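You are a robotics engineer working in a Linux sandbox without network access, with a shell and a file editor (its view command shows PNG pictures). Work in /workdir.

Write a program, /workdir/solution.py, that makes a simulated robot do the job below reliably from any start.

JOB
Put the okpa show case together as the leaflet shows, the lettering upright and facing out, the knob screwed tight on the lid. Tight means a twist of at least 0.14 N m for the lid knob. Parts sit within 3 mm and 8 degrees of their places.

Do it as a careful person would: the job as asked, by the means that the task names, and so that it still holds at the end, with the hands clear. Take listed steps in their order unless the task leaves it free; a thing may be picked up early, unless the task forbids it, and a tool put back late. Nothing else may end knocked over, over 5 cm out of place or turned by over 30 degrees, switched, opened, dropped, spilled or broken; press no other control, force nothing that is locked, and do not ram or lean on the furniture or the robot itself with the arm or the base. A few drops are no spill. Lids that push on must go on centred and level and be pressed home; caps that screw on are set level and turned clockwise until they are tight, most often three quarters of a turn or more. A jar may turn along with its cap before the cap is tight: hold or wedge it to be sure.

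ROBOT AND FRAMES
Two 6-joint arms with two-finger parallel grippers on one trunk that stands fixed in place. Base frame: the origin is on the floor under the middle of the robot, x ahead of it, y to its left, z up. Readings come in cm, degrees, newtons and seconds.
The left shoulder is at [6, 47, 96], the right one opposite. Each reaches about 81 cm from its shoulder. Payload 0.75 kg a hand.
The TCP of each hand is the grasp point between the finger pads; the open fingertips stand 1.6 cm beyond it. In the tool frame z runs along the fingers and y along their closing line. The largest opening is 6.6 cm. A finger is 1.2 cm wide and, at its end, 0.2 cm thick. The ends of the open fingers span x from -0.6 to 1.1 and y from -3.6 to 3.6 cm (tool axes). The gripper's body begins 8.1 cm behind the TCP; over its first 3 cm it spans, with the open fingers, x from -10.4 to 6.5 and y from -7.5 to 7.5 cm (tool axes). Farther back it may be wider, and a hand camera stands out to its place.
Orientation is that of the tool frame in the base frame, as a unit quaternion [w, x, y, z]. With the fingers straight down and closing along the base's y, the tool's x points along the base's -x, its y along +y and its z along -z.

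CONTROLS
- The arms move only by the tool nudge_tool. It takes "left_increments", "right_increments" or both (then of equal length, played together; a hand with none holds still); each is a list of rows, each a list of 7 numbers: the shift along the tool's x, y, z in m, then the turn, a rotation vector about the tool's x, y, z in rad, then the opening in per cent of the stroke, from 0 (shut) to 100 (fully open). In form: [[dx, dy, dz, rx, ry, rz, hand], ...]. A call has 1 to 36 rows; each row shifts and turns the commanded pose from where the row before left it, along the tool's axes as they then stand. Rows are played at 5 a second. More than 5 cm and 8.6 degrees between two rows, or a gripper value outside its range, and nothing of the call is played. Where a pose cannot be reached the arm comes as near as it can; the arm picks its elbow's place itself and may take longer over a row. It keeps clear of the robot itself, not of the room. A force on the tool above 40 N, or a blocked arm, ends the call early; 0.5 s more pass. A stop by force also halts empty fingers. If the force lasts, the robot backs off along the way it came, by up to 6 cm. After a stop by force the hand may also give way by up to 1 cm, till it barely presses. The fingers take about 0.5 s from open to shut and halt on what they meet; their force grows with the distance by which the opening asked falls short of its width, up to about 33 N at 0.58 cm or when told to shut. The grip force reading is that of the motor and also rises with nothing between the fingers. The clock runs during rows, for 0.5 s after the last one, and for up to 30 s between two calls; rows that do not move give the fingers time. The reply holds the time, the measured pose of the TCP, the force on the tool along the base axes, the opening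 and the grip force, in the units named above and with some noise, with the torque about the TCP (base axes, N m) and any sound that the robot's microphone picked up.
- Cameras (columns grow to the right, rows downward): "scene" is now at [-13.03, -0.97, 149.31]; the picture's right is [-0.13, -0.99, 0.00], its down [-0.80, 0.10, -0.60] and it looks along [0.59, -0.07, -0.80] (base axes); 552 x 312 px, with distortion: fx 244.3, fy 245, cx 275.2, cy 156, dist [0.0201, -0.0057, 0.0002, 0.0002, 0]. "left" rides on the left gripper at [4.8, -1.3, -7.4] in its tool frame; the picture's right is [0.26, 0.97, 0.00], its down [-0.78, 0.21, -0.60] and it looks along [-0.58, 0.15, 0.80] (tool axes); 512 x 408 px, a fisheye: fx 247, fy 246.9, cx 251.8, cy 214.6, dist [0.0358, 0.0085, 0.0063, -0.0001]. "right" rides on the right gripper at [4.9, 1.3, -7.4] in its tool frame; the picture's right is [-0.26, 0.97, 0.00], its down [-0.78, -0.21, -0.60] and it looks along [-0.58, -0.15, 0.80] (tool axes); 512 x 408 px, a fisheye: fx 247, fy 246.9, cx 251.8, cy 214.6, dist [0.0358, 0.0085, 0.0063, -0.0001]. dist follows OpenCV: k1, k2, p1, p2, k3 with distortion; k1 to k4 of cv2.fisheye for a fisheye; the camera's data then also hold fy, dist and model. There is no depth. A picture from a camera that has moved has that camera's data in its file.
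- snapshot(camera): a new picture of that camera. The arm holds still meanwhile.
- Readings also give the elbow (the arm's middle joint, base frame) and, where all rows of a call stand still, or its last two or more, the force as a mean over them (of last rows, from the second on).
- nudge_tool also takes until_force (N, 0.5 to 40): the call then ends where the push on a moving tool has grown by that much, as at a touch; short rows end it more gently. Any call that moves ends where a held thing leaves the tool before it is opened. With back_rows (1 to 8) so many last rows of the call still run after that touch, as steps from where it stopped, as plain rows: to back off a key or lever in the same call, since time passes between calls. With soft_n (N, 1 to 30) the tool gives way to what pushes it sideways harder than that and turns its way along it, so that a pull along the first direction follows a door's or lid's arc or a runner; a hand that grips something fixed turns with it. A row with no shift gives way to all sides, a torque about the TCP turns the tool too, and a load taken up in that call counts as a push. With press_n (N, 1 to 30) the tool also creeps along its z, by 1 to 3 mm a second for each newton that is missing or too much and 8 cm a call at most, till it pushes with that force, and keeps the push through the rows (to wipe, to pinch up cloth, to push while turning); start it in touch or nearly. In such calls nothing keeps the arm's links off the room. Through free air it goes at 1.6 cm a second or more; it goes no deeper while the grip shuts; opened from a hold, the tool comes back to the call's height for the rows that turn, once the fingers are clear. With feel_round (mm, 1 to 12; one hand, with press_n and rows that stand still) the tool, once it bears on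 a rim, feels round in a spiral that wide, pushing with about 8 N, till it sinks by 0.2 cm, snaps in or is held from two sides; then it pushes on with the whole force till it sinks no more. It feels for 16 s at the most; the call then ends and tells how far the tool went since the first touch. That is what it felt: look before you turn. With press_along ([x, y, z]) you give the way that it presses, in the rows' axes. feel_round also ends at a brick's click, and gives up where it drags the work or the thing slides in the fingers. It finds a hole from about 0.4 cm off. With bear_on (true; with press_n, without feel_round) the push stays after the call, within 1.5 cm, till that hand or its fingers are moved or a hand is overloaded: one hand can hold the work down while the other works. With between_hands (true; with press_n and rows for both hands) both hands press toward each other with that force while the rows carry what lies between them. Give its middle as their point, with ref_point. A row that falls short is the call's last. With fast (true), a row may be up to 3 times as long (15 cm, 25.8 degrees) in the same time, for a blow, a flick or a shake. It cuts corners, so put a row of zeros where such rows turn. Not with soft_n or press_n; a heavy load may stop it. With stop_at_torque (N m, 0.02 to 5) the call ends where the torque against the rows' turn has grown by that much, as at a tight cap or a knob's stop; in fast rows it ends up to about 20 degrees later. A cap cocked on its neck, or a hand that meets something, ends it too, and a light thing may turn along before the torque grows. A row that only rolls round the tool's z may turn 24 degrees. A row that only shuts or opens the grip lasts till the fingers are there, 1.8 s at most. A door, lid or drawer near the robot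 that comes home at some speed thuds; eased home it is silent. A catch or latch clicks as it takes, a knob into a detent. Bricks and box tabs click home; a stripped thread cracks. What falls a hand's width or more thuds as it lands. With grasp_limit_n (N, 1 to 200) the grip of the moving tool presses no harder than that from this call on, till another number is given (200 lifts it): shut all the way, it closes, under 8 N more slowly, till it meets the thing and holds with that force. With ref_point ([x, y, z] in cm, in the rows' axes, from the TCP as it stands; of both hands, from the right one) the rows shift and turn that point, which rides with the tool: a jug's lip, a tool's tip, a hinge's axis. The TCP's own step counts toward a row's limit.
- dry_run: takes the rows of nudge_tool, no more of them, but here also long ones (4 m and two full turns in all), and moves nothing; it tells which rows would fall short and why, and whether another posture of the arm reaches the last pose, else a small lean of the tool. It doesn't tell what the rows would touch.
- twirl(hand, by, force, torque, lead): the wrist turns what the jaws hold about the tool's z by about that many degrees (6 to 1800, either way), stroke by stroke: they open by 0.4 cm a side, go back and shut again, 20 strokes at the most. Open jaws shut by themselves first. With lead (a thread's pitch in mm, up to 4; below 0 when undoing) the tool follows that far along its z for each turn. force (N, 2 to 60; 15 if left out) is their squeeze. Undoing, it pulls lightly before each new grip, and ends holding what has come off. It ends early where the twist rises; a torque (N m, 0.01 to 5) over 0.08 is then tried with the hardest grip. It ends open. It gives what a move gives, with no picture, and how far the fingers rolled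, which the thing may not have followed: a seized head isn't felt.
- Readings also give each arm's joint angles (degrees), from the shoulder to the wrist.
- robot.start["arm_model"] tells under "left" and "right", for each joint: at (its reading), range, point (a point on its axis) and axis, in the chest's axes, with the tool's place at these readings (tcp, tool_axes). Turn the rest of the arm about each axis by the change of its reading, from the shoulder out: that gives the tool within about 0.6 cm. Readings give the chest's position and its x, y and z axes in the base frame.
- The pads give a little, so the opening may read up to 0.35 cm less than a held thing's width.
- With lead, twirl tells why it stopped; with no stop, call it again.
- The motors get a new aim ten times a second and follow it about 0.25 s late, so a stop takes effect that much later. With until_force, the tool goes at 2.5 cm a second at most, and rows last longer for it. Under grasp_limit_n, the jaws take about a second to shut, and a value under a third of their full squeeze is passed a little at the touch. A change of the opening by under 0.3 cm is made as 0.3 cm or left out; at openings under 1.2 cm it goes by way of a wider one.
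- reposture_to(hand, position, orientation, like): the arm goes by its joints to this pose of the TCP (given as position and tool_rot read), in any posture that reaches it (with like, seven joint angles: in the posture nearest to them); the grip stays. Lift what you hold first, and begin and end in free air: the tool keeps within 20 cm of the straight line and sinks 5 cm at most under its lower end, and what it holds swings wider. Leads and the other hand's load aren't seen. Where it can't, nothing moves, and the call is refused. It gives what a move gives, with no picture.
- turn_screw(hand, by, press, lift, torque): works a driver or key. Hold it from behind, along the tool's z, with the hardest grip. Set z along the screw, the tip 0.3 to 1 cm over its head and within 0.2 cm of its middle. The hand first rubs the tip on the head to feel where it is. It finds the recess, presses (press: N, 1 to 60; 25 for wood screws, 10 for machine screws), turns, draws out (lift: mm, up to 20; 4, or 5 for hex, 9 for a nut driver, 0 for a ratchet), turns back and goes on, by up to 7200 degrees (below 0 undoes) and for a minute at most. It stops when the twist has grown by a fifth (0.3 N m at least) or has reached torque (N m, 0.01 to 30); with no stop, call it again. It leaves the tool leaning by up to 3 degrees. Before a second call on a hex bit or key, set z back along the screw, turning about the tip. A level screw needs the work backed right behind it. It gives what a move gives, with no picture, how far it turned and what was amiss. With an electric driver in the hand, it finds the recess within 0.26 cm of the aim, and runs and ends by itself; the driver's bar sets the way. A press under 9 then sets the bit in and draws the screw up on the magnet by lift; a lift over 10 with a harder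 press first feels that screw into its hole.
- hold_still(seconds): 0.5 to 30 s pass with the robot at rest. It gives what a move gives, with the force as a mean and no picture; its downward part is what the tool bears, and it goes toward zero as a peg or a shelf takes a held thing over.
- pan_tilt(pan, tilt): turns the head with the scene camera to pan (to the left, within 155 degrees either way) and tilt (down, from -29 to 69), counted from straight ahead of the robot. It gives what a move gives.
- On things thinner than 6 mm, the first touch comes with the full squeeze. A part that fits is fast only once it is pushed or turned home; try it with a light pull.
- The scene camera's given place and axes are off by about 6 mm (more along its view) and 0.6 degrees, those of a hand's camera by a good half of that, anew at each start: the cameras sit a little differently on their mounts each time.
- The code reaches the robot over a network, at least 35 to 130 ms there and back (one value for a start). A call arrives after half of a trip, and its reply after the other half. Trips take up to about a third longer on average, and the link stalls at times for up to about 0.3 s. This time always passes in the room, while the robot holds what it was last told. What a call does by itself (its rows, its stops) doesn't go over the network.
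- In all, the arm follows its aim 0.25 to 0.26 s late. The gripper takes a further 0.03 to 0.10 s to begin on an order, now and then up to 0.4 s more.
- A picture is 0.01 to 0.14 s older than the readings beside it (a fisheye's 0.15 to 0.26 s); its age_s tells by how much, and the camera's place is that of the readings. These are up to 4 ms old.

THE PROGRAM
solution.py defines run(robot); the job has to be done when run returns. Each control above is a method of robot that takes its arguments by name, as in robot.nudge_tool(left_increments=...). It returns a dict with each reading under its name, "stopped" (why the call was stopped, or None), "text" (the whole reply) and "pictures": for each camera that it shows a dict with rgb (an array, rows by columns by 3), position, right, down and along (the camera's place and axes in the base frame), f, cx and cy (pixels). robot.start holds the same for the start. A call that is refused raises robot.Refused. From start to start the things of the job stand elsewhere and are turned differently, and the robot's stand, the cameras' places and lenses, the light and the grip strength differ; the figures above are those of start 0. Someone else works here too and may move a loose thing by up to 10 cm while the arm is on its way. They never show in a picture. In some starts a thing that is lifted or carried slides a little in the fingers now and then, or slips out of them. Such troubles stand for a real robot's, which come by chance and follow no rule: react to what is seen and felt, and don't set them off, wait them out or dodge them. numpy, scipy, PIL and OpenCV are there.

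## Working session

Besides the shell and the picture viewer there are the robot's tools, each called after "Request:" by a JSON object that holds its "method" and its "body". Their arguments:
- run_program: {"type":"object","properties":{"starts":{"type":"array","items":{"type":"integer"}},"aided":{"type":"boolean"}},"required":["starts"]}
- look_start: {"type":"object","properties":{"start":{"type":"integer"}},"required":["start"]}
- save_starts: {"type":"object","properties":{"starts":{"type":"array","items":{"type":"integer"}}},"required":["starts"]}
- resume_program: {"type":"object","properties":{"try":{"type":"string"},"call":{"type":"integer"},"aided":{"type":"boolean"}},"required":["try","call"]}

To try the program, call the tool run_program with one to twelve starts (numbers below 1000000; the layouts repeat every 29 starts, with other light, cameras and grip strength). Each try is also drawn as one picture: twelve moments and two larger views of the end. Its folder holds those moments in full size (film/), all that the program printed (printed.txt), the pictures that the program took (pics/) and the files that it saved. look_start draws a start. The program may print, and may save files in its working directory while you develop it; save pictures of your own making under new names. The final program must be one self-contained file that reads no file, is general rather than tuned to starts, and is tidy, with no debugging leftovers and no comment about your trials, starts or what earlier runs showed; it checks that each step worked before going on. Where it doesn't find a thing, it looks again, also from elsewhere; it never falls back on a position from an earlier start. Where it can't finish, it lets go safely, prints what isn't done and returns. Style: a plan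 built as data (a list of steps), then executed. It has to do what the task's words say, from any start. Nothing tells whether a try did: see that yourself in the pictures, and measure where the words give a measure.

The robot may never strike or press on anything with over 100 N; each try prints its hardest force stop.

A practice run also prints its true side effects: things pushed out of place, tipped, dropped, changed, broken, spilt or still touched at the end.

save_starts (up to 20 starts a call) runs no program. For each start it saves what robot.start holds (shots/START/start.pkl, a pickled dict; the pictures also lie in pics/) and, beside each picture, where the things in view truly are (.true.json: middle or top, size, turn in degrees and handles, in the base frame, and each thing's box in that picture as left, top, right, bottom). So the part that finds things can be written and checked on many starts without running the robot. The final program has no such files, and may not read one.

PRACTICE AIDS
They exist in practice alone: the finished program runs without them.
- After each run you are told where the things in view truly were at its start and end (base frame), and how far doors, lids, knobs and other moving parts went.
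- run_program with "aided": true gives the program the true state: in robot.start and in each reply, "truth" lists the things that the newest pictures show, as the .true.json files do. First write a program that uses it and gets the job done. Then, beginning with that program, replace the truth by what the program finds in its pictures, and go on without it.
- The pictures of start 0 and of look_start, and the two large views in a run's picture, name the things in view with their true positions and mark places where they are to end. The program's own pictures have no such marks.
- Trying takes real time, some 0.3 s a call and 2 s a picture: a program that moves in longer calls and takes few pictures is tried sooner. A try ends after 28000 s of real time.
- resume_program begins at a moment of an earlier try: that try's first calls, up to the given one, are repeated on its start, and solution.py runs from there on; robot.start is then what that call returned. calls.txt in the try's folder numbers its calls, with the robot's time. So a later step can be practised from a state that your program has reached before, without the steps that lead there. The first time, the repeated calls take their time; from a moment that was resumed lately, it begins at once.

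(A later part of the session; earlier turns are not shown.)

```bash
cd /workdir; wc -l src/*.py; cat build.sh; cat src/c1_geometry.py src/c2_shapes.py
```

```text
   178 src/c1_geometry.py
   172 src/c2_shapes.py
   188 src/c3_vision.py
   192 src/c4_world.py
   121 src/c5_arm.py
   311 src/c6_planning.py
   143 src/c7_finding.py
   352 src/c8_job.py
   389 src/c9_skills.py
  2046 total
#!/bin/bash
# build.sh EXPERIMENT : development build
cd /workdir
cat src/c*.py dev/common.py "$@" dev/tail.py > solution.py
python3 -m py_compile solution.py
"""Builds the okpa show case: plinth, posts, panes, top frame, lid and knob.

Lengths are in cm and angles in degrees.  A pose is a 4 x 4 matrix; a small change of a pose is a
6-vector (shift, rotation vector in radians) along its own axes.
"""
import contextlib
import itertools
from collections import Counter
from dataclasses import astuple, dataclass, field, replace
from functools import cached_property

import cv2
import numpy as np
from scipy.ndimage import gaussian_filter1d, maximum_filter1d
from scipy.optimize import linprog
from scipy.sparse.csgraph import dijkstra
from scipy.spatial import ConvexHull
from scipy.spatial.transform import Rotation

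X, Y, Z = np.eye(3)


class Trouble(Exception):
    """A step did not work out."""


class NoWay(Trouble):
    """An arm has no clear way to its goal."""


# ---------------------------------------------------------------------------------------- geometry

def pose(rotation=np.eye(3), position=(0, 0, 0)):
    out = np.eye(4)
    out[:3, :3], out[:3, 3] = rotation, position
    return out


def shift(x=0.0, y=0.0, z=0.0):
    return pose(position=(x, y, z))


def turn(axis, degrees):
    """Rotation about the axis 'x', 'y' or 'z'; an array of angles gives an array of poses."""
    angle = np.radians(degrees)
    i, j = {'x': (1, 2), 'y': (2, 0), 'z': (0, 1)}[axis]
    out = np.tile(np.eye(4), np.shape(angle) + (1, 1))
    out[..., i, i] = out[..., j, j] = np.cos(angle)
    out[..., j, i], out[..., i, j] = np.sin(angle), -np.sin(angle)
    return out


def inv(m):
    return pose(m[:3, :3].T, -m[:3, :3].T @ m[:3, 3])


def apply(m, points):
    return np.asarray(points, float) @ np.swapaxes(m[..., :3, :3], -1, -2) + (m[:3, 3] if m.ndim == 2 else m[:, None, :3, 3])


def exp(change):
    return pose(Rotation.from_rotvec(change[3:]).as_matrix(), change[:3])


def log(m):
    return np.r_[m[:3, 3], Rotation.from_matrix(m[:3, :3]).as_rotvec()]


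def adjoint(m):
    r = m[:3, :3]
    return np.block([[r, np.cross(m[:3, 3], r.T).T], [np.zeros((3, 3)), r]])


def unit(v):
    return v / (np.linalg.norm(v, axis=-1, keepdims=True) + 1e-12)


def dot(a, b):
    return (a * b).sum(-1)


def ramp(values, low, high):
    return np.clip((values - low) / (high - low), 0, 1)


def spread(*values):
    """Covariance from the standard deviations of three shifts (cm) and three turns (degrees)."""
    return np.diag(np.r_[values[:3], np.radians(values[3:])] ** 2)


def seen_from(frame, covariance):
    """A covariance along the axes of this frame, restated along those of the frame in which it is given."""
    return adjoint(frame) @ covariance @ adjoint(frame).T


def apart(a, b):
    """Distance and angle between two poses."""
    change = log(inv(a) @ b)
    return np.linalg.norm(change[:3]), np.degrees(np.linalg.norm(change[3:]))


def between(a, b, step=1.0, angle=3.0):
    """Poses on the straight way from a (left out) to b."""
    distance, degrees = apart(a, b)
    count = int(max(1, np.ceil(distance / step), np.ceil(degrees / angle)))
    return [a @ exp(log(inv(a) @ b) * (i + 1) / count) for i in range(count)]


def heading(m):
    return np.degrees(np.arctan2(m[1, 0], m[0, 0]))


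def wrap(degrees, period=360.0):
    return (degrees + period / 2) % period - period / 2


def flat(x, y, z, yaw):
    return shift(x, y, z) @ turn('z', yaw)


def pointing(azimuth, tilt, roll=0.0):
    """Tool orientation: fingers down, then tilted toward the azimuth, the camera on the low side."""
    return turn('z', azimuth) @ turn('y', 180 - tilt) @ turn('z', roll)


# -------------------------------------------------------------------------------------- kinematics

JOINT_RANGE = np.array([[-175, -104, 2, -175, -105, -175], [175, 70, 178, 175, 126, 175]], float)
UPPER_ARM, FOREARM, WRIST_TO_TCP = np.array([6.0, 0.0, 30.0]), 30.0, 20.0
REACH = 58.7


def shoulder(side):
    return np.array([6.0, 47.0 * side, 96.0])


def links(q, side):
    """Frames after each joint, then the tool's; q may be an array of postures."""
    q = np.moveaxis(np.asarray(q, float), -1, 0)
    steps = [shift(*shoulder(side)) @ turn('z', -side * q[0]), turn('y', q[1]),
             shift(*UPPER_ARM) @ turn('y', q[2] - 90), shift(FOREARM) @ turn('x', -side * q[3]),
             turn('y', q[4]), turn('x', -side * q[5]), shift(WRIST_TO_TCP) @ turn('y', 90)]
    return list(itertools.accumulate(steps, np.matmul))


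def forward(q, side):
    return links(q, side)[-1]


def screws(q, side):
    """Twist of the tool in the base frame for each radian of each joint."""
    axes = (-side * Z, Y, Y, -side * X, Y, -side * X)
    return np.array([adjoint(link)[:, 3:] @ axis for link, axis in zip(links(q, side), axes)]).T


def stretch(tool, side):
    """Distance from the shoulder to the wrist."""
    return np.linalg.norm(tool[:3, 3] - WRIST_TO_TCP * tool[:3, 2] - shoulder(side))


def inverse(tool, side):
    """Joint angles for a tool pose, elbow up and wrist bent the usual way."""
    wrist = tool[:3, 3] - WRIST_TO_TCP * tool[:3, 2] - shoulder(side)
    upper, span = np.linalg.norm(UPPER_ARM), np.linalg.norm(wrist)
    crank = np.degrees(np.arctan2(UPPER_ARM[0], UPPER_ARM[2]))

    def corner(a, b, opposite):
        return np.degrees(np.arccos(np.clip((a * a + b * b - opposite ** 2) / (2 * a * b), -1, 1)))

    waist = np.degrees(np.arctan2(wrist[1], wrist[0]))
    lift = np.degrees(np.arccos(wrist[2] / span)) - corner(upper, span, FOREARM) - crank
    elbow = 180 - corner(upper, FOREARM, span) + crank
    r = inv(turn('z', waist) @ turn('y', lift + elbow - 90)) @ tool @ turn('y', -90)
    first, bend, last = np.degrees([np.arctan2(r[1, 0], -r[2, 0]), np.arccos(np.clip(r[0, 0], -1, 1)),
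                                    np.arctan2(r[0, 1], r[0, 2])])
    return np.array([-side * waist, lift, elbow, -side * first, bend, -side * last])


# ------------------------------------------------------------------------------------------ shapes

@dataclass
class Edge:
    """An edge between two faces, and how its inner side looks as an outline and with both faces in view."""
    start: np.ndarray
    end: np.ndarray
    normal: np.ndarray
    other: np.ndarray
    outline: str
    crease: str = 'crease'

    def moved(self, by):
        return Edge(*apply(by, [self.start, self.end]), *[by[:3, :3] @ n for n in (self.normal, self.other)], self.outline, self.crease)


@dataclass
class Shape:
    """Edges for the cameras, boxes (low and high corner) for collisions, and boxes that block the view.

    The shape counts as seen where this share of the points on its edges is found, and at least so many.
    """
    edges: list
    boxes: list
    screens: list | None = None
    share: float = 0.45
    least: int = 20

    def __post_init__(self):
        self.screens = self.boxes if self.screens is None else self.screens

    @cached_property
    def columns(self):
        return [np.array(column) for column in zip(*map(astuple, self.edges))]

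    def points(self, spacing=1.5):
        return np.vstack([box_points(low, high, spacing) for low, high in self.boxes])


def box_points(low, high, spacing):
    axes = [np.linspace(a, b, int(np.ceil((b - a) / spacing)) + 1) for a, b in zip(low, high)]
    grid = np.stack(np.meshgrid(*axes), -1).reshape(-1, 3)
    return grid[(np.isclose(grid, low) | np.isclose(grid, high)).any(1)]


def oblong(half_x, half_y, x=0.0, y=0.0):
    return [(x + half_x, y + half_y), (x - half_x, y + half_y), (x - half_x, y - half_y), (x + half_x, y - half_y)]


def block(half_x, half_y, bottom, top, x=0.0, y=0.0):
    return np.array([x - half_x, y - half_y, bottom]), np.array([x + half_x, y + half_y, top])


def prism(outline, bottom, top, cue, which='top bottom sides'):
    """Edges of an upright prism; a clockwise outline gives those of a hole."""
    outline = np.array(outline, float)
    normals = [unit(np.array([dy, -dx, 0])) for dx, dy in np.roll(outline, -1, 0) - outline]
    edges = []
    for i, (a, b) in enumerate(zip(outline, np.roll(outline, -1, 0))):
        if 'top' in which:
            edges.append(Edge(np.r_[a, top], np.r_[b, top], Z, normals[i], cue))
        if 'bottom' in which:
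            edges.append(Edge(np.r_[a, bottom], np.r_[b, bottom], -Z, normals[i], cue))
        if 'sides' in which and np.cross(normals[i - 1], normals[i])[2] > 0:
            edges.append(Edge(np.r_[a, bottom], np.r_[a, top], normals[i - 1], normals[i], cue))
    return edges


def mark(outline, height, cue):
    return [Edge(e.start, e.end, Z, Z, cue, cue) for e in prism(outline, height, height, cue, 'top')]


def lathe(profile, cue, count=12):
    """Edges of a turned body, from its radius at each height; only its outline is looked for."""
    rings = np.array([np.c_[circle(radius, count), np.full(count, height)] for radius, height in profile])
    faces = unit(np.cross(np.roll(rings[:-1], -1, 1) - rings[:-1], rings[1:] - rings[:-1]))
    faces = np.concatenate([np.tile(-Z, (1, count, 1)), faces, np.tile(Z, (1, count, 1))])
    return ([Edge(ring[i - 1], ring[i], faces[k, i - 1], faces[k + 1, i - 1], cue, '') for k, ring in enumerate(rings) for i in range(count)]
            + [Edge(rings[k, i], rings[k + 1, i], faces[k + 1, i - 1], faces[k + 1, i], cue, '')
               for k in range(len(rings) - 1) for i in range(count)])


def circle(radius, count):
    angles = 2 * np.pi * np.arange(count) / count
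    return np.c_[np.cos(angles), np.sin(angles)] * radius


CORNERS = ((1, 1), (-1, 1), (-1, -1), (1, -1))
CASE_HALF, SOCKET_AT = (13.0, 9.5), np.array([11.5, 8.0])
PLINTH_TOP, SOCKET_DEPTH, SOCKET_HALF = 2.6, 2.0, 1.05
POST_HALF, POST_LENGTH, GROOVE_HALF, GROOVE_DEPTH, BEVEL = 1.0, 15.5, 0.2, 0.5, (0.15, 0.3)
PANE_HEIGHT, PANE_HALF, LONG_PANE, SHORT_PANE = 12.6, 0.15, 10.9, 7.4
FRAME_HEIGHT, FRAME_INNER, FRAME_SOCKET = 1.8, (10.0, 6.5), 0.8
LID_HALF, LID_PLATE, LID_PLUG, BOSS_RADIUS, BOSS_TOP, STUD_TOP = (11.18, 7.68), (0.7, 1.3), (9.9, 6.4), 1.3, 2.7, 3.8
KNOB_RADIUS, KNOB_HEIGHT, STUD_RADIUS, THREAD_START = 1.65, 2.4, 0.29, 3.1
BOARD_HALF, BOARD_TOP, RACK_TOP = (16.0, 14.0), 0.9, 2.7
POST_RACK = [block(2.3, 11.5, BOARD_TOP, RACK_TOP, 12.55, 1.5)]
POST_STANDS = [flat(12.55, y, BOARD_TOP, yaw) for y, yaw in ((-7.5, 0), (-1.5, 180), (4.5, -90), (10.5, 90))]
PANE_RACK = [block(7.15, 0.8, BOARD_TOP, 3.0, 9.15, y) for y in (5, -5)]
PANE_STANDS = [flat(x, 0, BOARD_TOP, -90) for x in (3.6, 7.3, 11.0, 14.7)]
LEAFLET, LEAFLET_LEAN = (42.0, 31.0), 38.0


def plinth_shape():
    edges = prism(oblong(*CASE_HALF), 0, PLINTH_TOP, 'blue') + mark(oblong(10, 6.5), PLINTH_TOP + 0.08, '-blue')
    for corner in CORNERS:
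        edges += mark(oblong(SOCKET_HALF, SOCKET_HALF, *SOCKET_AT * corner), PLINTH_TOP, '-light')
    return Shape(edges, [block(*CASE_HALF, 0, PLINTH_TOP)])


def post_shape():
    """The grooves face +x and +y; the ends are bevelled and the grooves flare there."""
    (inset, rise), a, g, d = BEVEL, POST_HALF, GROOVE_HALF, POST_HALF - GROOVE_DEPTH

    def outline(a, g):
        return [(-a, -a), (a, -a), (a, -g), (d, -g), (d, g), (a, g), (a, a), (g, a), (g, d), (-g, d), (-g, a), (-a, a)]

    edges = prism(outline(a, g), rise, POST_LENGTH - rise, 'any', 'sides')
    for end, up, which in ((0, -1, 'bottom'), (POST_LENGTH, 1, 'top')):
        level = end - up * rise
        for outer, inner in zip(prism(outline(a, g), level, level, 'any', which), prism(outline(a - inset, g + inset), end, end, 'any', which)):
            if outer.start @ outer.other > d + 0.1:
                bevel = unit(outer.other * rise + inner.normal * inset)
                edges += [Edge(inner.start, inner.end, inner.normal, bevel, 'any'), Edge(outer.start, outer.end, outer.other, bevel, 'any')]
    cores = [((-a, -a), (d, d)), ((d, -a), (a, -g)), ((-a, d), (-g, a)), ((g, g), (a, a))]
    return Shape(edges, [block(a, a, 0, POST_LENGTH)], [(np.r_[low, rise], np.r_[high, POST_LENGTH - rise]) for low, high in cores])


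def pane_shape(half_length):
    edges = [replace(edge, crease='') for edge in prism(oblong(half_length, PANE_HALF), 0, PANE_HEIGHT, 'glass')]
    return Shape(edges, [block(half_length, PANE_HALF, 0, PANE_HEIGHT)], [], 0.25, 10)


def frame_shape():
    (a, b), (c, d) = CASE_HALF, FRAME_INNER
    edges = prism(oblong(a, b), 0, FRAME_HEIGHT, 'blue') + prism(oblong(c, d)[::-1], 0, FRAME_HEIGHT, 'blue')
    return Shape(edges, [block((a - c) / 2, b, 0, FRAME_HEIGHT, x=s * (a + c) / 2) for s in (1, -1)]
                 + [block(a, (b - d) / 2, 0, FRAME_HEIGHT, y=s * (b + d) / 2) for s in (1, -1)])


def lid_shape():
    edges = prism(oblong(*LID_HALF), *LID_PLATE, 'light') + lathe([(BOSS_RADIUS, LID_PLATE[1]), (BOSS_RADIUS, BOSS_TOP)], 'any')
    return Shape(edges + lathe([(STUD_RADIUS, BOSS_TOP), (STUD_RADIUS, STUD_TOP)], 'any', 6),
                 [block(*LID_HALF, *LID_PLATE), block(*LID_PLUG, 0, LID_PLATE[0]), block(0.85, 0.85, LID_PLATE[1], BOSS_TOP)])


def knob_shape():
    profile = [(KNOB_RADIUS - 0.02, 0), (KNOB_RADIUS, KNOB_HEIGHT - 0.24), (KNOB_RADIUS - 0.2, KNOB_HEIGHT)]
    return Shape(lathe(profile, 'red'), [block(1.3, 1.3, 0, KNOB_HEIGHT)], [block(1, 1, 0, KNOB_HEIGHT)], least=10)


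def board_shape(rack):
    return Shape(prism(oblong(*BOARD_HALF), 0, BOARD_TOP, 'wood'), [block(*BOARD_HALF, 0, BOARD_TOP), *rack])


def leaflet_shape():
    """It leans back from its foot; the boxes are steps behind its face."""
    run, rise = LEAFLET[1] / 12 * np.array([np.sin(np.radians(LEAFLET_LEAN)), np.cos(np.radians(LEAFLET_LEAN))])
    return Shape([], [block(run, LEAFLET[0] / 2, 0, (i + 1) * rise, (i + 1.5) * run) for i in range(12)], [])


def finger_corners(opening, side):
    """Corners of the hull of one finger, in the tool frame."""
    sections = [(1.56, (-0.13, 0.83), (0.0, 0.23)), (-4.5, (-2.3, 2.7), (0.4, 2.9)), (-8.1, (-2.6, 2.7), (0.4, 3.6))]
    return np.array([(x, side * (y + opening / 2), z) for z, xs, ys in sections for x in xs for y in ys])


CAMERA_BOX = block(2.0, 2.6, -11.0, -6.6, x=4.8)
BODY_BOXES = [block(2.8, 7.5, -11.0, -8.1), block(3.9, 2.6, -15.2, -9.8, x=-6.7), block(4.0, 4.0, -22.0, -11.0)]
GRIPPER_BOXES = [CAMERA_BOX, *BODY_BOXES]
```

```bash
cd /workdir; cat src/c3_vision.py
```

```text
# ------------------------------------------------------------------------------------------ vision

class Picture:
    def __init__(self, data):
        self.rgb = np.asarray(data['rgb'], np.float32)
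        self.focal, self.centre = np.array([data['f'], data.get('fy', data['f'])]), np.array([data['cx'], data['cy']])
        self.dist, self.fisheye = np.r_[data.get('dist', []), np.zeros(5)], data.get('model') == 'fisheye'
        axes = np.array([data['right'], data['down'], data['along']]).T
        self.given = pose(Rotation.from_matrix(axes).as_matrix(), data['position'])

    def project(self, points):
        """Pixels of points given in the camera's frame."""
        k, xy = self.dist, points[..., :2]
        if self.fisheye:
            radius = np.linalg.norm(xy, axis=-1, keepdims=True) + 1e-9
            t = np.minimum(np.arctan2(radius, points[..., 2:]), 1.6)
            return xy / radius * t * (1 + k[0] * t ** 2 + k[1] * t ** 4 + k[2] * t ** 6 + k[3] * t ** 8) * self.focal + self.centre
        xy = xy / np.maximum(points[..., 2:], 1e-3)
        r2 = np.minimum((xy ** 2).sum(-1, keepdims=True), 3)
        return xy * (1 + k[0] * r2 + k[1] * r2 ** 2) * self.focal + self.centre

    def contains(self, pixels, border=5):
        inside = ((pixels > border) & (pixels < np.array(self.rgb.shape[1::-1]) - 1 - border)).all(-1)
        return inside & (np.linalg.norm(pixels - self.centre, axis=-1) < 277 - border) if self.fisheye else inside

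    def colours(self, pixels):
        pixels = pixels.astype(np.float32)
        return np.maximum(cv2.remap(self.rgb, pixels[..., 0], pixels[..., 1], cv2.INTER_CUBIC, borderMode=cv2.BORDER_REPLICATE), 0)


def cues(rgb):
    red, green, blue = np.moveaxis(rgb, -1, 0)
    total = red + green + blue + 30
    return {'blue': (blue - red) / total * 4, 'wood': (red - blue) / total * 7, 'red': (red - green) / total * 3,
            'light': np.log(total) * 2.5}


def glass_edges(colour):
    """How much each step along lines of colours is like that onto a clear, faintly green pane: strength and likeness."""
    light, green = colour.mean(-1), colour[..., 1] - colour[..., 0]
    steps = 6.5 * gaussian_filter1d(np.stack([light / 5, green]), 2.4, axis=2, order=1)
    light = gaussian_filter1d(light, 2.4, axis=1)
    due = np.stack([(105 - light) * 0.3 / 5, 0.08 * light + 1])
    size = np.linalg.norm(due, axis=0)
    strength = (steps * due).sum(0) / size ** 2
    stray = np.linalg.norm(steps - np.clip(strength, 0, 1.9) * due, axis=0) / size
    return strength, np.clip(1.5 * strength - 0.3, 0, 0.9) / (1 + maximum_filter1d(stray, 7, axis=1) ** 4)


def box_planes(low, high):
    return np.r_[np.c_[np.eye(3), -high], np.c_[-np.eye(3), low]]


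def hidden(points, eye, solids):
    """Which points lie behind one of the convex solids (planes with outward normals)."""
    out = np.zeros(len(points), bool)
    for planes in solids:
        near, far = points @ planes[:, :3].T + planes[:, 3] + 0.03, planes[:, :3] @ eye + planes[:, 3] + 0.03
        crossing = near / np.where(near == far, 1e-9, near - far)
        enter, leave = np.where(near > far, crossing, 0).max(1), np.where(near <= far, crossing, 1).min(1)
        out |= np.maximum(enter, 0) < np.minimum(leave, 1)
    return out


@dataclass
class Probes:
    """Points on the visible edges of a shape, with the edge's direction and its inner side."""
    point: np.ndarray
    along: np.ndarray
    inward: np.ndarray
    cue: np.ndarray
    edge: np.ndarray


def probes(shape, camera, picture, solids, spacing=4.0):
    """The camera's pose and the solids are given in the shape's frame."""
    start, end, normal, other, outline, crease = shape.columns
    eye, to_camera, along = camera[:3, 3], inv(camera), unit(end - start)
    sight = unit(np.cross(along, np.cross(eye - start, along)))
    (averted, facing), drawn = np.sort([dot(sight, normal), dot(sight, other)], 0), dot(normal, other) > 0.999
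    cue, inward = np.where(averted > 0, crease, outline), np.where(drawn[:, None], np.cross(normal, along), -normal - other)
    edgewise = (cue == 'glass') & (np.abs(unit(eye - (start + end) / 2)[:, 1]) < 0.3)
    pixels = picture.project(apply(to_camera, np.linspace(start, end, 40, axis=1)))
    lengths = np.cumsum(np.linalg.norm(np.diff(pixels, axis=1, prepend=pixels[:, :1]), axis=2), 1)
    margin = np.where(crease == '', 1, 3)
    span = lengths[:, -1] - 2 * margin
    counts = np.minimum(span // spacing + 1, 40).astype(int) * ((facing > 0.1 * drawn) & (cue != '') & ~edgewise & (span > 0))
    edge = np.repeat(np.arange(len(counts)), counts)
    places = [np.interp(margin[i] + span[i] * (np.arange(n) + 0.5) / n, lengths[i], np.linspace(0, 1, 40)) for i, n in enumerate(counts) if n]
    point = start[edge] + np.concatenate([[], *places])[:, None] * (end - start)[edge]
    seen = picture.contains(picture.project(apply(to_camera, point))) & ~hidden(point, eye, solids)
    return Probes(point[seen], *[column[edge[seen]] for column in (along, inward, cue)], edge[seen]) if seen.sum() >= shape.least else None


def scan(picture, camera, probe, width):
    """Looks across each probe: pixel, normal, offsets, gradient in linear light, and likeness to the edge."""
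    to_camera = inv(camera)
    pixel, ahead, inside = (picture.project(apply(to_camera, probe.point + 0.01 * d)) for d in (0, probe.along, probe.inward))
    tangent = unit(ahead - pixel)
    normal = tangent[:, ::-1] * [1, -1]
    normal *= np.where(((inside - pixel) * normal).sum(1) < 0, -1, 1)[:, None]
    offsets = np.arange(-width - 4, width + 4.1, 0.5)
    line = pixel[:, None] + normal[:, None] * offsets[:, None]
    colour = np.mean([picture.colours(line + tangent[:, None] * k) for k in range(-2, 3)], 0)
    contrast, gradient = (np.linalg.norm(gaussian_filter1d(c, 1.2, axis=1, order=1), axis=2) for c in (colour, colour ** 2))
    likeness = contrast / (contrast + 2.5) * picture.contains(line, 1)
    maps = cues(colour)
    for cue in set(probe.cue) - {'any'}:
        rows = probe.cue == cue
        if cue == 'crease':
            likeness[rows] *= 0.5
        elif cue == 'glass':
            wide = np.mean([picture.colours(line[rows] + tangent[rows, None] * k) for k in range(-4, 5)], 0)
            gradient[rows], likeness[rows] = glass_edges(wide)
            likeness[rows] *= picture.contains(line[rows], 1)
        else:
            level = maps[cue.strip('-')][rows] * (-1 if cue[0] == '-' else 1)
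            likeness[rows] *= np.clip(2 * (np.roll(level, -5, 1) - np.roll(level, 5, 1)) - 0.2, 0, 1)
    return pixel, normal, offsets[8:-8], gradient[:, 8:-8], likeness[:, 8:-8]


def nearest_edges(offsets, gradient, likeness):
    """For each probe the offset of the best edge near it, to a fraction of a pixel, and its likeness."""
    rows = np.arange(len(gradient))
    likeness = likeness * (gradient >= np.roll(gradient, 1, 1)) * (gradient >= np.roll(gradient, -1, 1))
    likeness[:, [0, -1]] = 0
    at = np.clip((likeness * np.exp(-0.5 * (offsets / 1.5) ** 2)).argmax(1), 1, len(offsets) - 2)
    before, top, after = (gradient[rows, at + k] for k in (-1, 0, 1))
    return offsets[at] + np.clip(0.25 * (before - after) / np.minimum(before - 2 * top + after, -1e-6), -0.5, 0.5), likeness[rows, at]


@dataclass
class Match:
    """Camera pose in a shape's frame as its edges give it, with the information and the share of edges found."""
    camera: np.ndarray
    information: np.ndarray
    slope: np.ndarray
    share: float
    good: bool
    evidence: float
    probe: Probes  # DEV
    found: np.ndarray  # DEV


def match(picture, shape, guess, covariance, solids):
    """Fits a shape to a picture: a random search within the covariance, then robust least squares."""
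    random, prior, change = np.random.default_rng(0), np.linalg.inv(covariance), np.zeros(6)
    width = None
    for finishing in range(8):
        camera = guess @ exp(change)
        probe = probes(shape, camera, picture, solids)
        if probe is None:
            return None
        base = picture.project(apply(inv(camera), probe.point))
        motion = np.stack([picture.project(apply(inv(guess @ exp(change + 1e-4 * d)), probe.point)) - base for d in np.eye(6)], -1) / 1e-4
        if width is None:
            doubt = np.percentile(np.sqrt(np.einsum('nij,jk,nik->n', motion, covariance, motion)), 75)
            width, scope = float(np.clip(np.ceil(2.5 * doubt), 4, 32)), 1.0
        pixel, normal, offsets, gradient, likeness = scan(picture, camera, probe, width)
        jacobian, rows = np.einsum('ni,nij->nj', normal, motion), np.arange(len(pixel))
        weight = np.minimum(1, 5 / np.bincount(probe.edge)[probe.edge])
        if width >= 4:
            mean, scatter = np.zeros(6), covariance * scope ** 2 * 1.5
            for blur in width / np.array([5, 7, 10, 14, 20]):
                score = gaussian_filter1d(maximum_filter1d(likeness ** 2, 2 * int(blur) + 1, axis=1), 2 * blur, axis=1, mode='constant')
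                trials = random.multivariate_normal(mean, scatter, 1200, method='eigh', check_valid='ignore')
                columns = np.clip(np.rint(2 * (trials @ jacobian.T + width)).astype(int), 0, len(offsets) - 1)
                total = score[rows, columns] @ np.sqrt(weight) - 0.25 * np.einsum('ni,ij,nj->n', trials + change, prior, trials + change)
                best = trials[np.argsort(-total)[:50]]
                mean, scatter = best.mean(0), np.cov(best.T) * 1.5
            change, width, scope = change + mean, (np.ceil(width * 0.45) if width > 9 else 3.0), scope * 0.45
            continue
        (offset, quality), step = nearest_edges(offsets, gradient, likeness), np.zeros(6)
        for _ in range(8):
            trust = weight * quality ** 2 * (quality > 0.12) / (1 + ((offset - jacobian @ step) / (0.3 * width)) ** 2) ** 2 / 0.35 ** 2
            information = jacobian.T @ (jacobian * trust[:, None])
            step = np.linalg.solve(information + prior, jacobian.T @ (trust * offset) - prior @ change)
        change, width = change + step, width - 0.5
        if width < 2:
            break
    residual = offset - jacobian @ step
    found = (quality > 0.2) & (np.abs(residual) < 1)
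    good = found.mean() >= shape.share and found.sum() >= shape.least
    return Match(guess @ exp(change), information, jacobian.T @ (trust * residual), found.mean(), good, weight @ (found - shape.share)
                 , probe, found  # DEV
                 )
```

```bash
cd /workdir; cat src/c4_world.py
```

```text
# ----------------------------------------------------------------------------- estimate of the room

class Thing:
    """A frame that rides on its parent, with six entries in the world's covariance."""
    stray = spread(0.3, 0.3, 0, 0, 0, 1)

    def __init__(self, world, name, parent, local, covariance, shape=None):
        self.world, self.name, self.parent, self.local, self.shape = world, name, parent, local, shape
        self.at, self.lost = world.enrol(self, covariance), False

    @property
    def present(self):
        return not self.lost and (self.parent is None or self.parent.present)

    @property
    def pose(self):
        return self.local if self.parent is None else self.parent.pose @ self.local

    def jacobian(self):
        out = np.zeros((6, len(self.world.covariance))) if self.parent is None else self.parent.jacobian()
        out[:, self.at] += adjoint(self.pose)
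        return out

    def correct(self, change):
        self.local = self.local @ exp(change)

    def solids(self):
        return [box_planes(*box) @ inv(self.pose) for box in self.shape.screens] if self.shape and self.present else []

    def guesses(self, share):
        """Other places on its parent to try when only this share of its edges is found where it should be."""
        return []


class Hand:
    """The true tool frame: the read joint angles plus lasting offsets and backlash."""
    OFFSET, PLAY, PLAY_TRAVEL = 2.0, np.array([0.17, 0.08, 0.08, 0.15, 0.12, 0.2]), np.array([0.5, 10, 10, 1, 3, 0.5])
    stray = np.diag(np.radians(np.r_[np.zeros(6), 2.5 * PLAY]) ** 2)
    present = True

    def __init__(self, world, name, readings):
        self.world, self.name, self.side, self.shape = world, name, 1 if name == 'left' else -1, None
        self.base = Thing(world, name + ' base', None, shift(*shoulder(self.side)), spread(0.15, 0.15, 0.15, 0.15, 0.15, 0.15))
        self.at, self.joints = world.enrol(self, np.zeros((12, 12))), None
        self.forget()
        self.take(readings)

    def forget(self):
        self.errors = np.zeros(12)
        self.world.reset(self, np.diag(np.radians(np.r_[[self.OFFSET] * 6, self.PLAY]) ** 2))

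    def take(self, readings):
        w, *xyz = readings[self.name + '_tool_rot']
        self.read = pose(Rotation.from_quat([*xyz, w]).as_matrix(), readings[self.name + '_position'])
        self.opening, self.force = readings[self.name + '_opening'], np.array(readings[self.name + '_contact_force'])
        joints = np.delete(np.array(readings[self.name + '_joint angles'], float), 2)
        if self.joints is not None:
            self.slacken(np.maximum(np.abs(joints - self.joints) - 0.11, 0))
        self.joints = joints

    def slacken(self, travel):
        """Joints that have moved forget their backlash, and their offsets drift a little."""
        keep, covariance = np.r_[np.ones(6), np.exp(-travel / self.PLAY_TRAVEL)], self.world.covariance
        self.errors *= keep
        covariance[self.at] *= keep[:, None]
        covariance[:, self.at] *= keep
        covariance[self.at, self.at] += np.diag(np.radians(1) ** 2 * np.r_[0.015 ** 2 * travel, self.PLAY ** 2 * (1 - keep[6:] ** 2)])

    @property
    def offsets(self):
        return self.errors[:6] + self.errors[6:]

    @property
    def mount(self):
        return self.base.pose @ shift(*-shoulder(self.side))

    @property
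    def pose(self):
        return self.mount @ forward(self.joints + self.offsets, self.side) @ inv(forward(self.joints, self.side)) @ self.read

    def posture(self, tool):
        """Joint readings at which the tool truly has this pose."""
        return inverse(inv(self.mount) @ tool, self.side) - self.offsets

    def jacobian(self):
        out = self.base.jacobian()
        out[:, self.at] = np.tile(screws(self.joints + self.offsets, self.side), 2)
        return out

    def correct(self, change):
        self.errors = self.errors + np.degrees(change)

    def solids(self):
        back, forearm = inv(self.pose), inv(links(self.joints + self.offsets, self.side)[2])
        hulls = [ConvexHull(finger_corners(self.opening, side)).equations - [0, 0, 0, 0.1] for side in (1, -1)]
        hulls += [box_planes(*box) for box in BODY_BOXES]
        return [planes @ back for planes in hulls] + [box_planes(*block(17, 3.5, -3.5, 3.5, x=15)) @ forearm]


CONVINCING = 0.88


class World:
    """One Kalman filter over the arms' errors, the cameras' mounts and the poses of all things."""

    def __init__(self):
        self.members, self.covariance = [], np.zeros((0, 0))

    def enrol(self, member, covariance):
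        at = slice(len(self.covariance), len(self.covariance) + len(covariance))
        self.covariance = np.pad(self.covariance, (0, len(covariance)))
        self.covariance[at, at] = covariance
        self.members.append(member)
        return at

    def relation(self, frame, base):
        """Pose of a frame in another, and how it changes with the state."""
        return inv(base.pose) @ frame.pose, adjoint(inv(frame.pose)) @ (frame.jacobian() - base.jacobian())

    def doubt(self, frame, base, slack=0.0):
        jacobian = self.relation(frame, base)[1]
        return jacobian @ (self.covariance + slack) @ jacobian.T + spread(*[0.003] * 6)

    def slack(self, *members):
        """A covariance for what these members may have strayed unnoticed."""
        out = np.zeros_like(self.covariance)
        for member in filter(None, members):
            out[member.at, member.at] = member.stray
        return out

    def fuse(self, frame, base, measured, information, slope=np.zeros(6)):
        """Takes in a measured pose of a frame in another."""
        total = np.zeros(len(self.covariance))
        for _ in range(3):
            now, jacobian = self.relation(frame, base)
            gain = self.covariance @ jacobian.T @ np.linalg.inv(np.eye(6) + information @ jacobian @ self.covariance @ jacobian.T)
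            change = gain @ (slope + information @ (jacobian @ total - log(inv(measured) @ now))) - total
            for member in self.members:
                member.correct(change[member.at])
            total += change
        self.covariance -= gain @ information @ jacobian @ self.covariance
        self.covariance = (self.covariance + self.covariance.T) / 2

    def attach(self, thing, parent):
        """From now on the thing rides on this parent, where it is."""
        local, jacobian = self.relation(thing, parent)
        mapping = np.eye(len(self.covariance))
        mapping[thing.at] = jacobian
        self.covariance = mapping @ self.covariance @ mapping.T
        thing.parent, thing.local = parent, local

    def reset(self, member, covariance):
        self.covariance[member.at] = self.covariance[:, member.at] = 0
        self.covariance[member.at, member.at] = covariance

    def put(self, thing, parent, local, covariance):
        """Forgets where the thing was and starts from this guess."""
        self.reset(thing, covariance)
        thing.parent, thing.local, thing.lost = parent, local, False

    def loosen(self, thing, covariance):
        self.covariance[thing.at, thing.at] += covariance

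    def measure(self, picture, camera, thing, local, slack=0.0):
        """Matches the thing's edges in a picture, supposing it to be near this place on its parent."""
        at = thing.parent.pose @ local
        solids = [planes @ at for member in self.members if member is not thing for planes in member.solids()]
        solids += [box_planes(*box) for box in thing.shape.screens]
        return match(picture, thing.shape, inv(at) @ camera.pose, self.doubt(camera, thing, slack), solids)

    def observe(self, picture, camera, thing):
        """Refines the estimate with the thing's edges; where they fit badly, it looks wider and at other places."""
        best = self.measure(picture, camera, thing, thing.local)
        if best is not None:
            slack, bar, jump = self.slack(thing, camera.parent), best.evidence, None
            for local, penalty in [(thing.local, 3)] * int(best.share < CONVINCING) + [(guess, 6) for guess in thing.guesses(best.share)]:
                other = self.measure(picture, camera, thing, local, slack)
                if other is not None and other.good and other.share > thing.shape.share + 0.15 and other.evidence - penalty > bar:
                    best, bar, jump = other, other.evidence - penalty, local
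            if jump is not None:
                self.jumped(camera, thing, jump, best)  # DEV
                thing.local, self.covariance = jump, self.covariance + slack
        if best is not None and best.good:
            self.fuse(camera, thing, best.camera, best.information, best.slope)
        self.seen(picture, camera, thing, best)  # DEV
        return best is not None and best.good

    def in_view(self, picture, camera, thing):
        """How many points on the thing's edges this picture should show."""
        solids = [planes @ thing.pose for member in self.members for planes in member.solids()]
        probe = probes(thing.shape, inv(thing.pose) @ camera.pose, picture, solids)
        return 0 if probe is None else len(probe.point)
```

```bash
cd /workdir; cat src/c5_arm.py
```

```text
# ------------------------------------------------------------------------------------------ motion

STROKE = 6.61


class Arm(Hand):
    """Commands one arm.  The rows are relative, so the arm keeps its own account of the commanded pose."""
    FRICTION, LEARNING = np.array([0.26, 0.66, 0.36, 0.06, 0.06, 0.12]), np.array([0.5, 0.5, 0.5, 0.3, 0.3, 0.3])

    def __init__(self, world, name, start):
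        super().__init__(world, name, start)
        self.mounting = inv(self.read) @ Picture(start['pictures'][name]).given
        self.camera = Thing(world, name + ' camera', self, self.mounting, spread(0.25, 0.25, 0.35, 0.25, 0.25, 0.25))
        self.sag, self.drag = np.array([0, -1.1, -0.5, 0, 0, 0.0]), np.zeros(6)
        self.grip, self.held = 100.0, None
        self.anchor()

    def anchor(self):
        self.aim = forward(self.joints + self.sag, self.side)

    def rows(self, aims):
        changes = [log(inv(before) @ aim) for before, aim in zip([self.aim] + aims, aims)]
        return [[*map(float, change[:3] / 100), *map(float, change[3:]), float(self.grip)] for change in changes]

    def aims(self, postures):
        """Commanded poses that make up for sag and friction along these postures."""
        out, last = [], inverse(self.read, self.side)
        for posture in postures:
            self.drag = np.clip(self.drag + 5 * (posture - last), -self.FRICTION, self.FRICTION)
            out.append(forward(posture + self.sag + self.drag, self.side))
            last = posture
        return out

    def learn_sag(self, travel):
        """After a move through free air, splits each joint's lag into sag and friction."""
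        lag = wrap(inverse(self.aim, self.side) - inverse(self.read, self.side))
        self.sag += self.LEARNING * (1 + min(travel / 10, 1)) * (lag - self.drag - self.sag)
        self.sag[:3] = np.clip(self.sag, lag - self.FRICTION, lag + self.FRICTION)[:3]
        self.drag = np.clip(lag - self.sag, -self.FRICTION, self.FRICTION)

    def line(self, goal, step=1.0, angle=3.0):
        """Postures on the straight way to a true tool pose."""
        return [self.posture(tool) for tool in between(self.pose, goal, step, angle)]


class Robot:
    """The two arms and three cameras, and the world as they know it."""

    def __init__(self, link):
        self.link, self.world = link, World()
        self.arms = [Arm(self.world, name, link.start) for name in ('left', 'right')]
        self.left, self.right = self.arms
        self.scene_camera = Thing(self.world, 'scene camera', None, np.eye(4), np.zeros((6, 6)))

    def take(self, reply):
        for arm in self.arms:
            arm.take(reply)
        return reply

    def play(self, aims):
        """Plays commanded poses, given by arm; returns why the motion ended early, if it did."""
        count = max(map(len, aims.values())) + 1
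        aims = {arm: list(poses) + [poses[-1]] * (count - len(poses)) for arm, poses in aims.items()}
        for first in range(0, count, 36):
            batch = {arm: poses[first:first + 36] for arm, poses in aims.items()}
            reply = self.take(self.link.nudge_tool(**{arm.name + '_increments': arm.rows(poses) for arm, poses in batch.items()}))
            for arm, poses in batch.items():
                arm.aim = poses[-1]
            reason = reply['stopped'] or ('out of reach' if 'out of reach' in reply['text'] else None)
            if reason:
                for arm in aims:
                    arm.anchor()
                return reason
        return None

    def follow(self, paths):
        """Moves arms through free air along postures."""
        reason = self.play({arm: arm.aims(postures) for arm, postures in paths.items()})
        if reason:
            raise Trouble(f'the arm stopped on its way: {reason}')
        for arm, postures in paths.items():
            arm.learn_sag(np.ptp(postures, axis=0).max())

    def glide(self, arm, goal, step=1.0):
        self.follow({arm: arm.line(goal, step, 3 * step)})

    def press(self, arm, goal, step=0.4):
        """A straight move that may meet something."""
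        self.play({arm: arm.aims(arm.line(goal, step, 2))})

    def sink(self, arm, depth, step=0.3):
        """Lowers the commanded pose straight down, with no correction to the side."""
        self.play({arm: between(arm.aim, shift(z=-depth) @ arm.aim, step)})

    def set_grip(self, arm, width):
        arm.grip = float(np.clip(100 * width / STROKE, 0, 100))
        self.play({arm: [arm.aim]})

    def snapshot(self, arm=None):
        """A new picture of an arm's camera, or of the scene camera, and that camera."""
        name = 'scene' if arm is None else arm.name
        return Picture(self.link.snapshot(camera=name)['pictures'][name]), self.scene_camera if arm is None else arm.camera

    def turn_head(self, pan, tilt):
        self.take(self.link.pan_tilt(pan=pan, tilt=tilt))
        self.take(self.link.hold_still(seconds=1))
        self.world.put(self.scene_camera, None, self.snapshot()[0].given, spread(0.6, 0.6, 0.9, 0.6, 0.6, 0.6))


def paced(waypoints, side, step=3.5, angle=7.0):
    """Postures along straight joint moves, one a row, with a gentle start and end."""
    fine = np.vstack([np.linspace(a, b, 60) for a, b in zip(waypoints, waypoints[1:])])
    tools = forward(fine, side)
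    moves = np.linalg.norm(np.diff(tools[:, :3, 3], axis=0), axis=1)
    turns = np.degrees((Rotation.from_matrix(tools[:-1, :3, :3]).inv() * Rotation.from_matrix(tools[1:, :3, :3])).magnitude())
    time = np.r_[0, np.cumsum(np.max([moves / step, turns / angle, np.abs(np.diff(fine, axis=0)).max(1) / 9], 0) + 1e-9)]
    count = int(time[-1]) + 3
    speed = np.minimum(1, np.minimum(np.arange(1, count + 1), np.arange(count, 0, -1)) / 3)
    return [np.array([np.interp(t, time, joint) for joint in fine.T]) for t in np.cumsum(speed) / speed.sum() * time[-1]]
```

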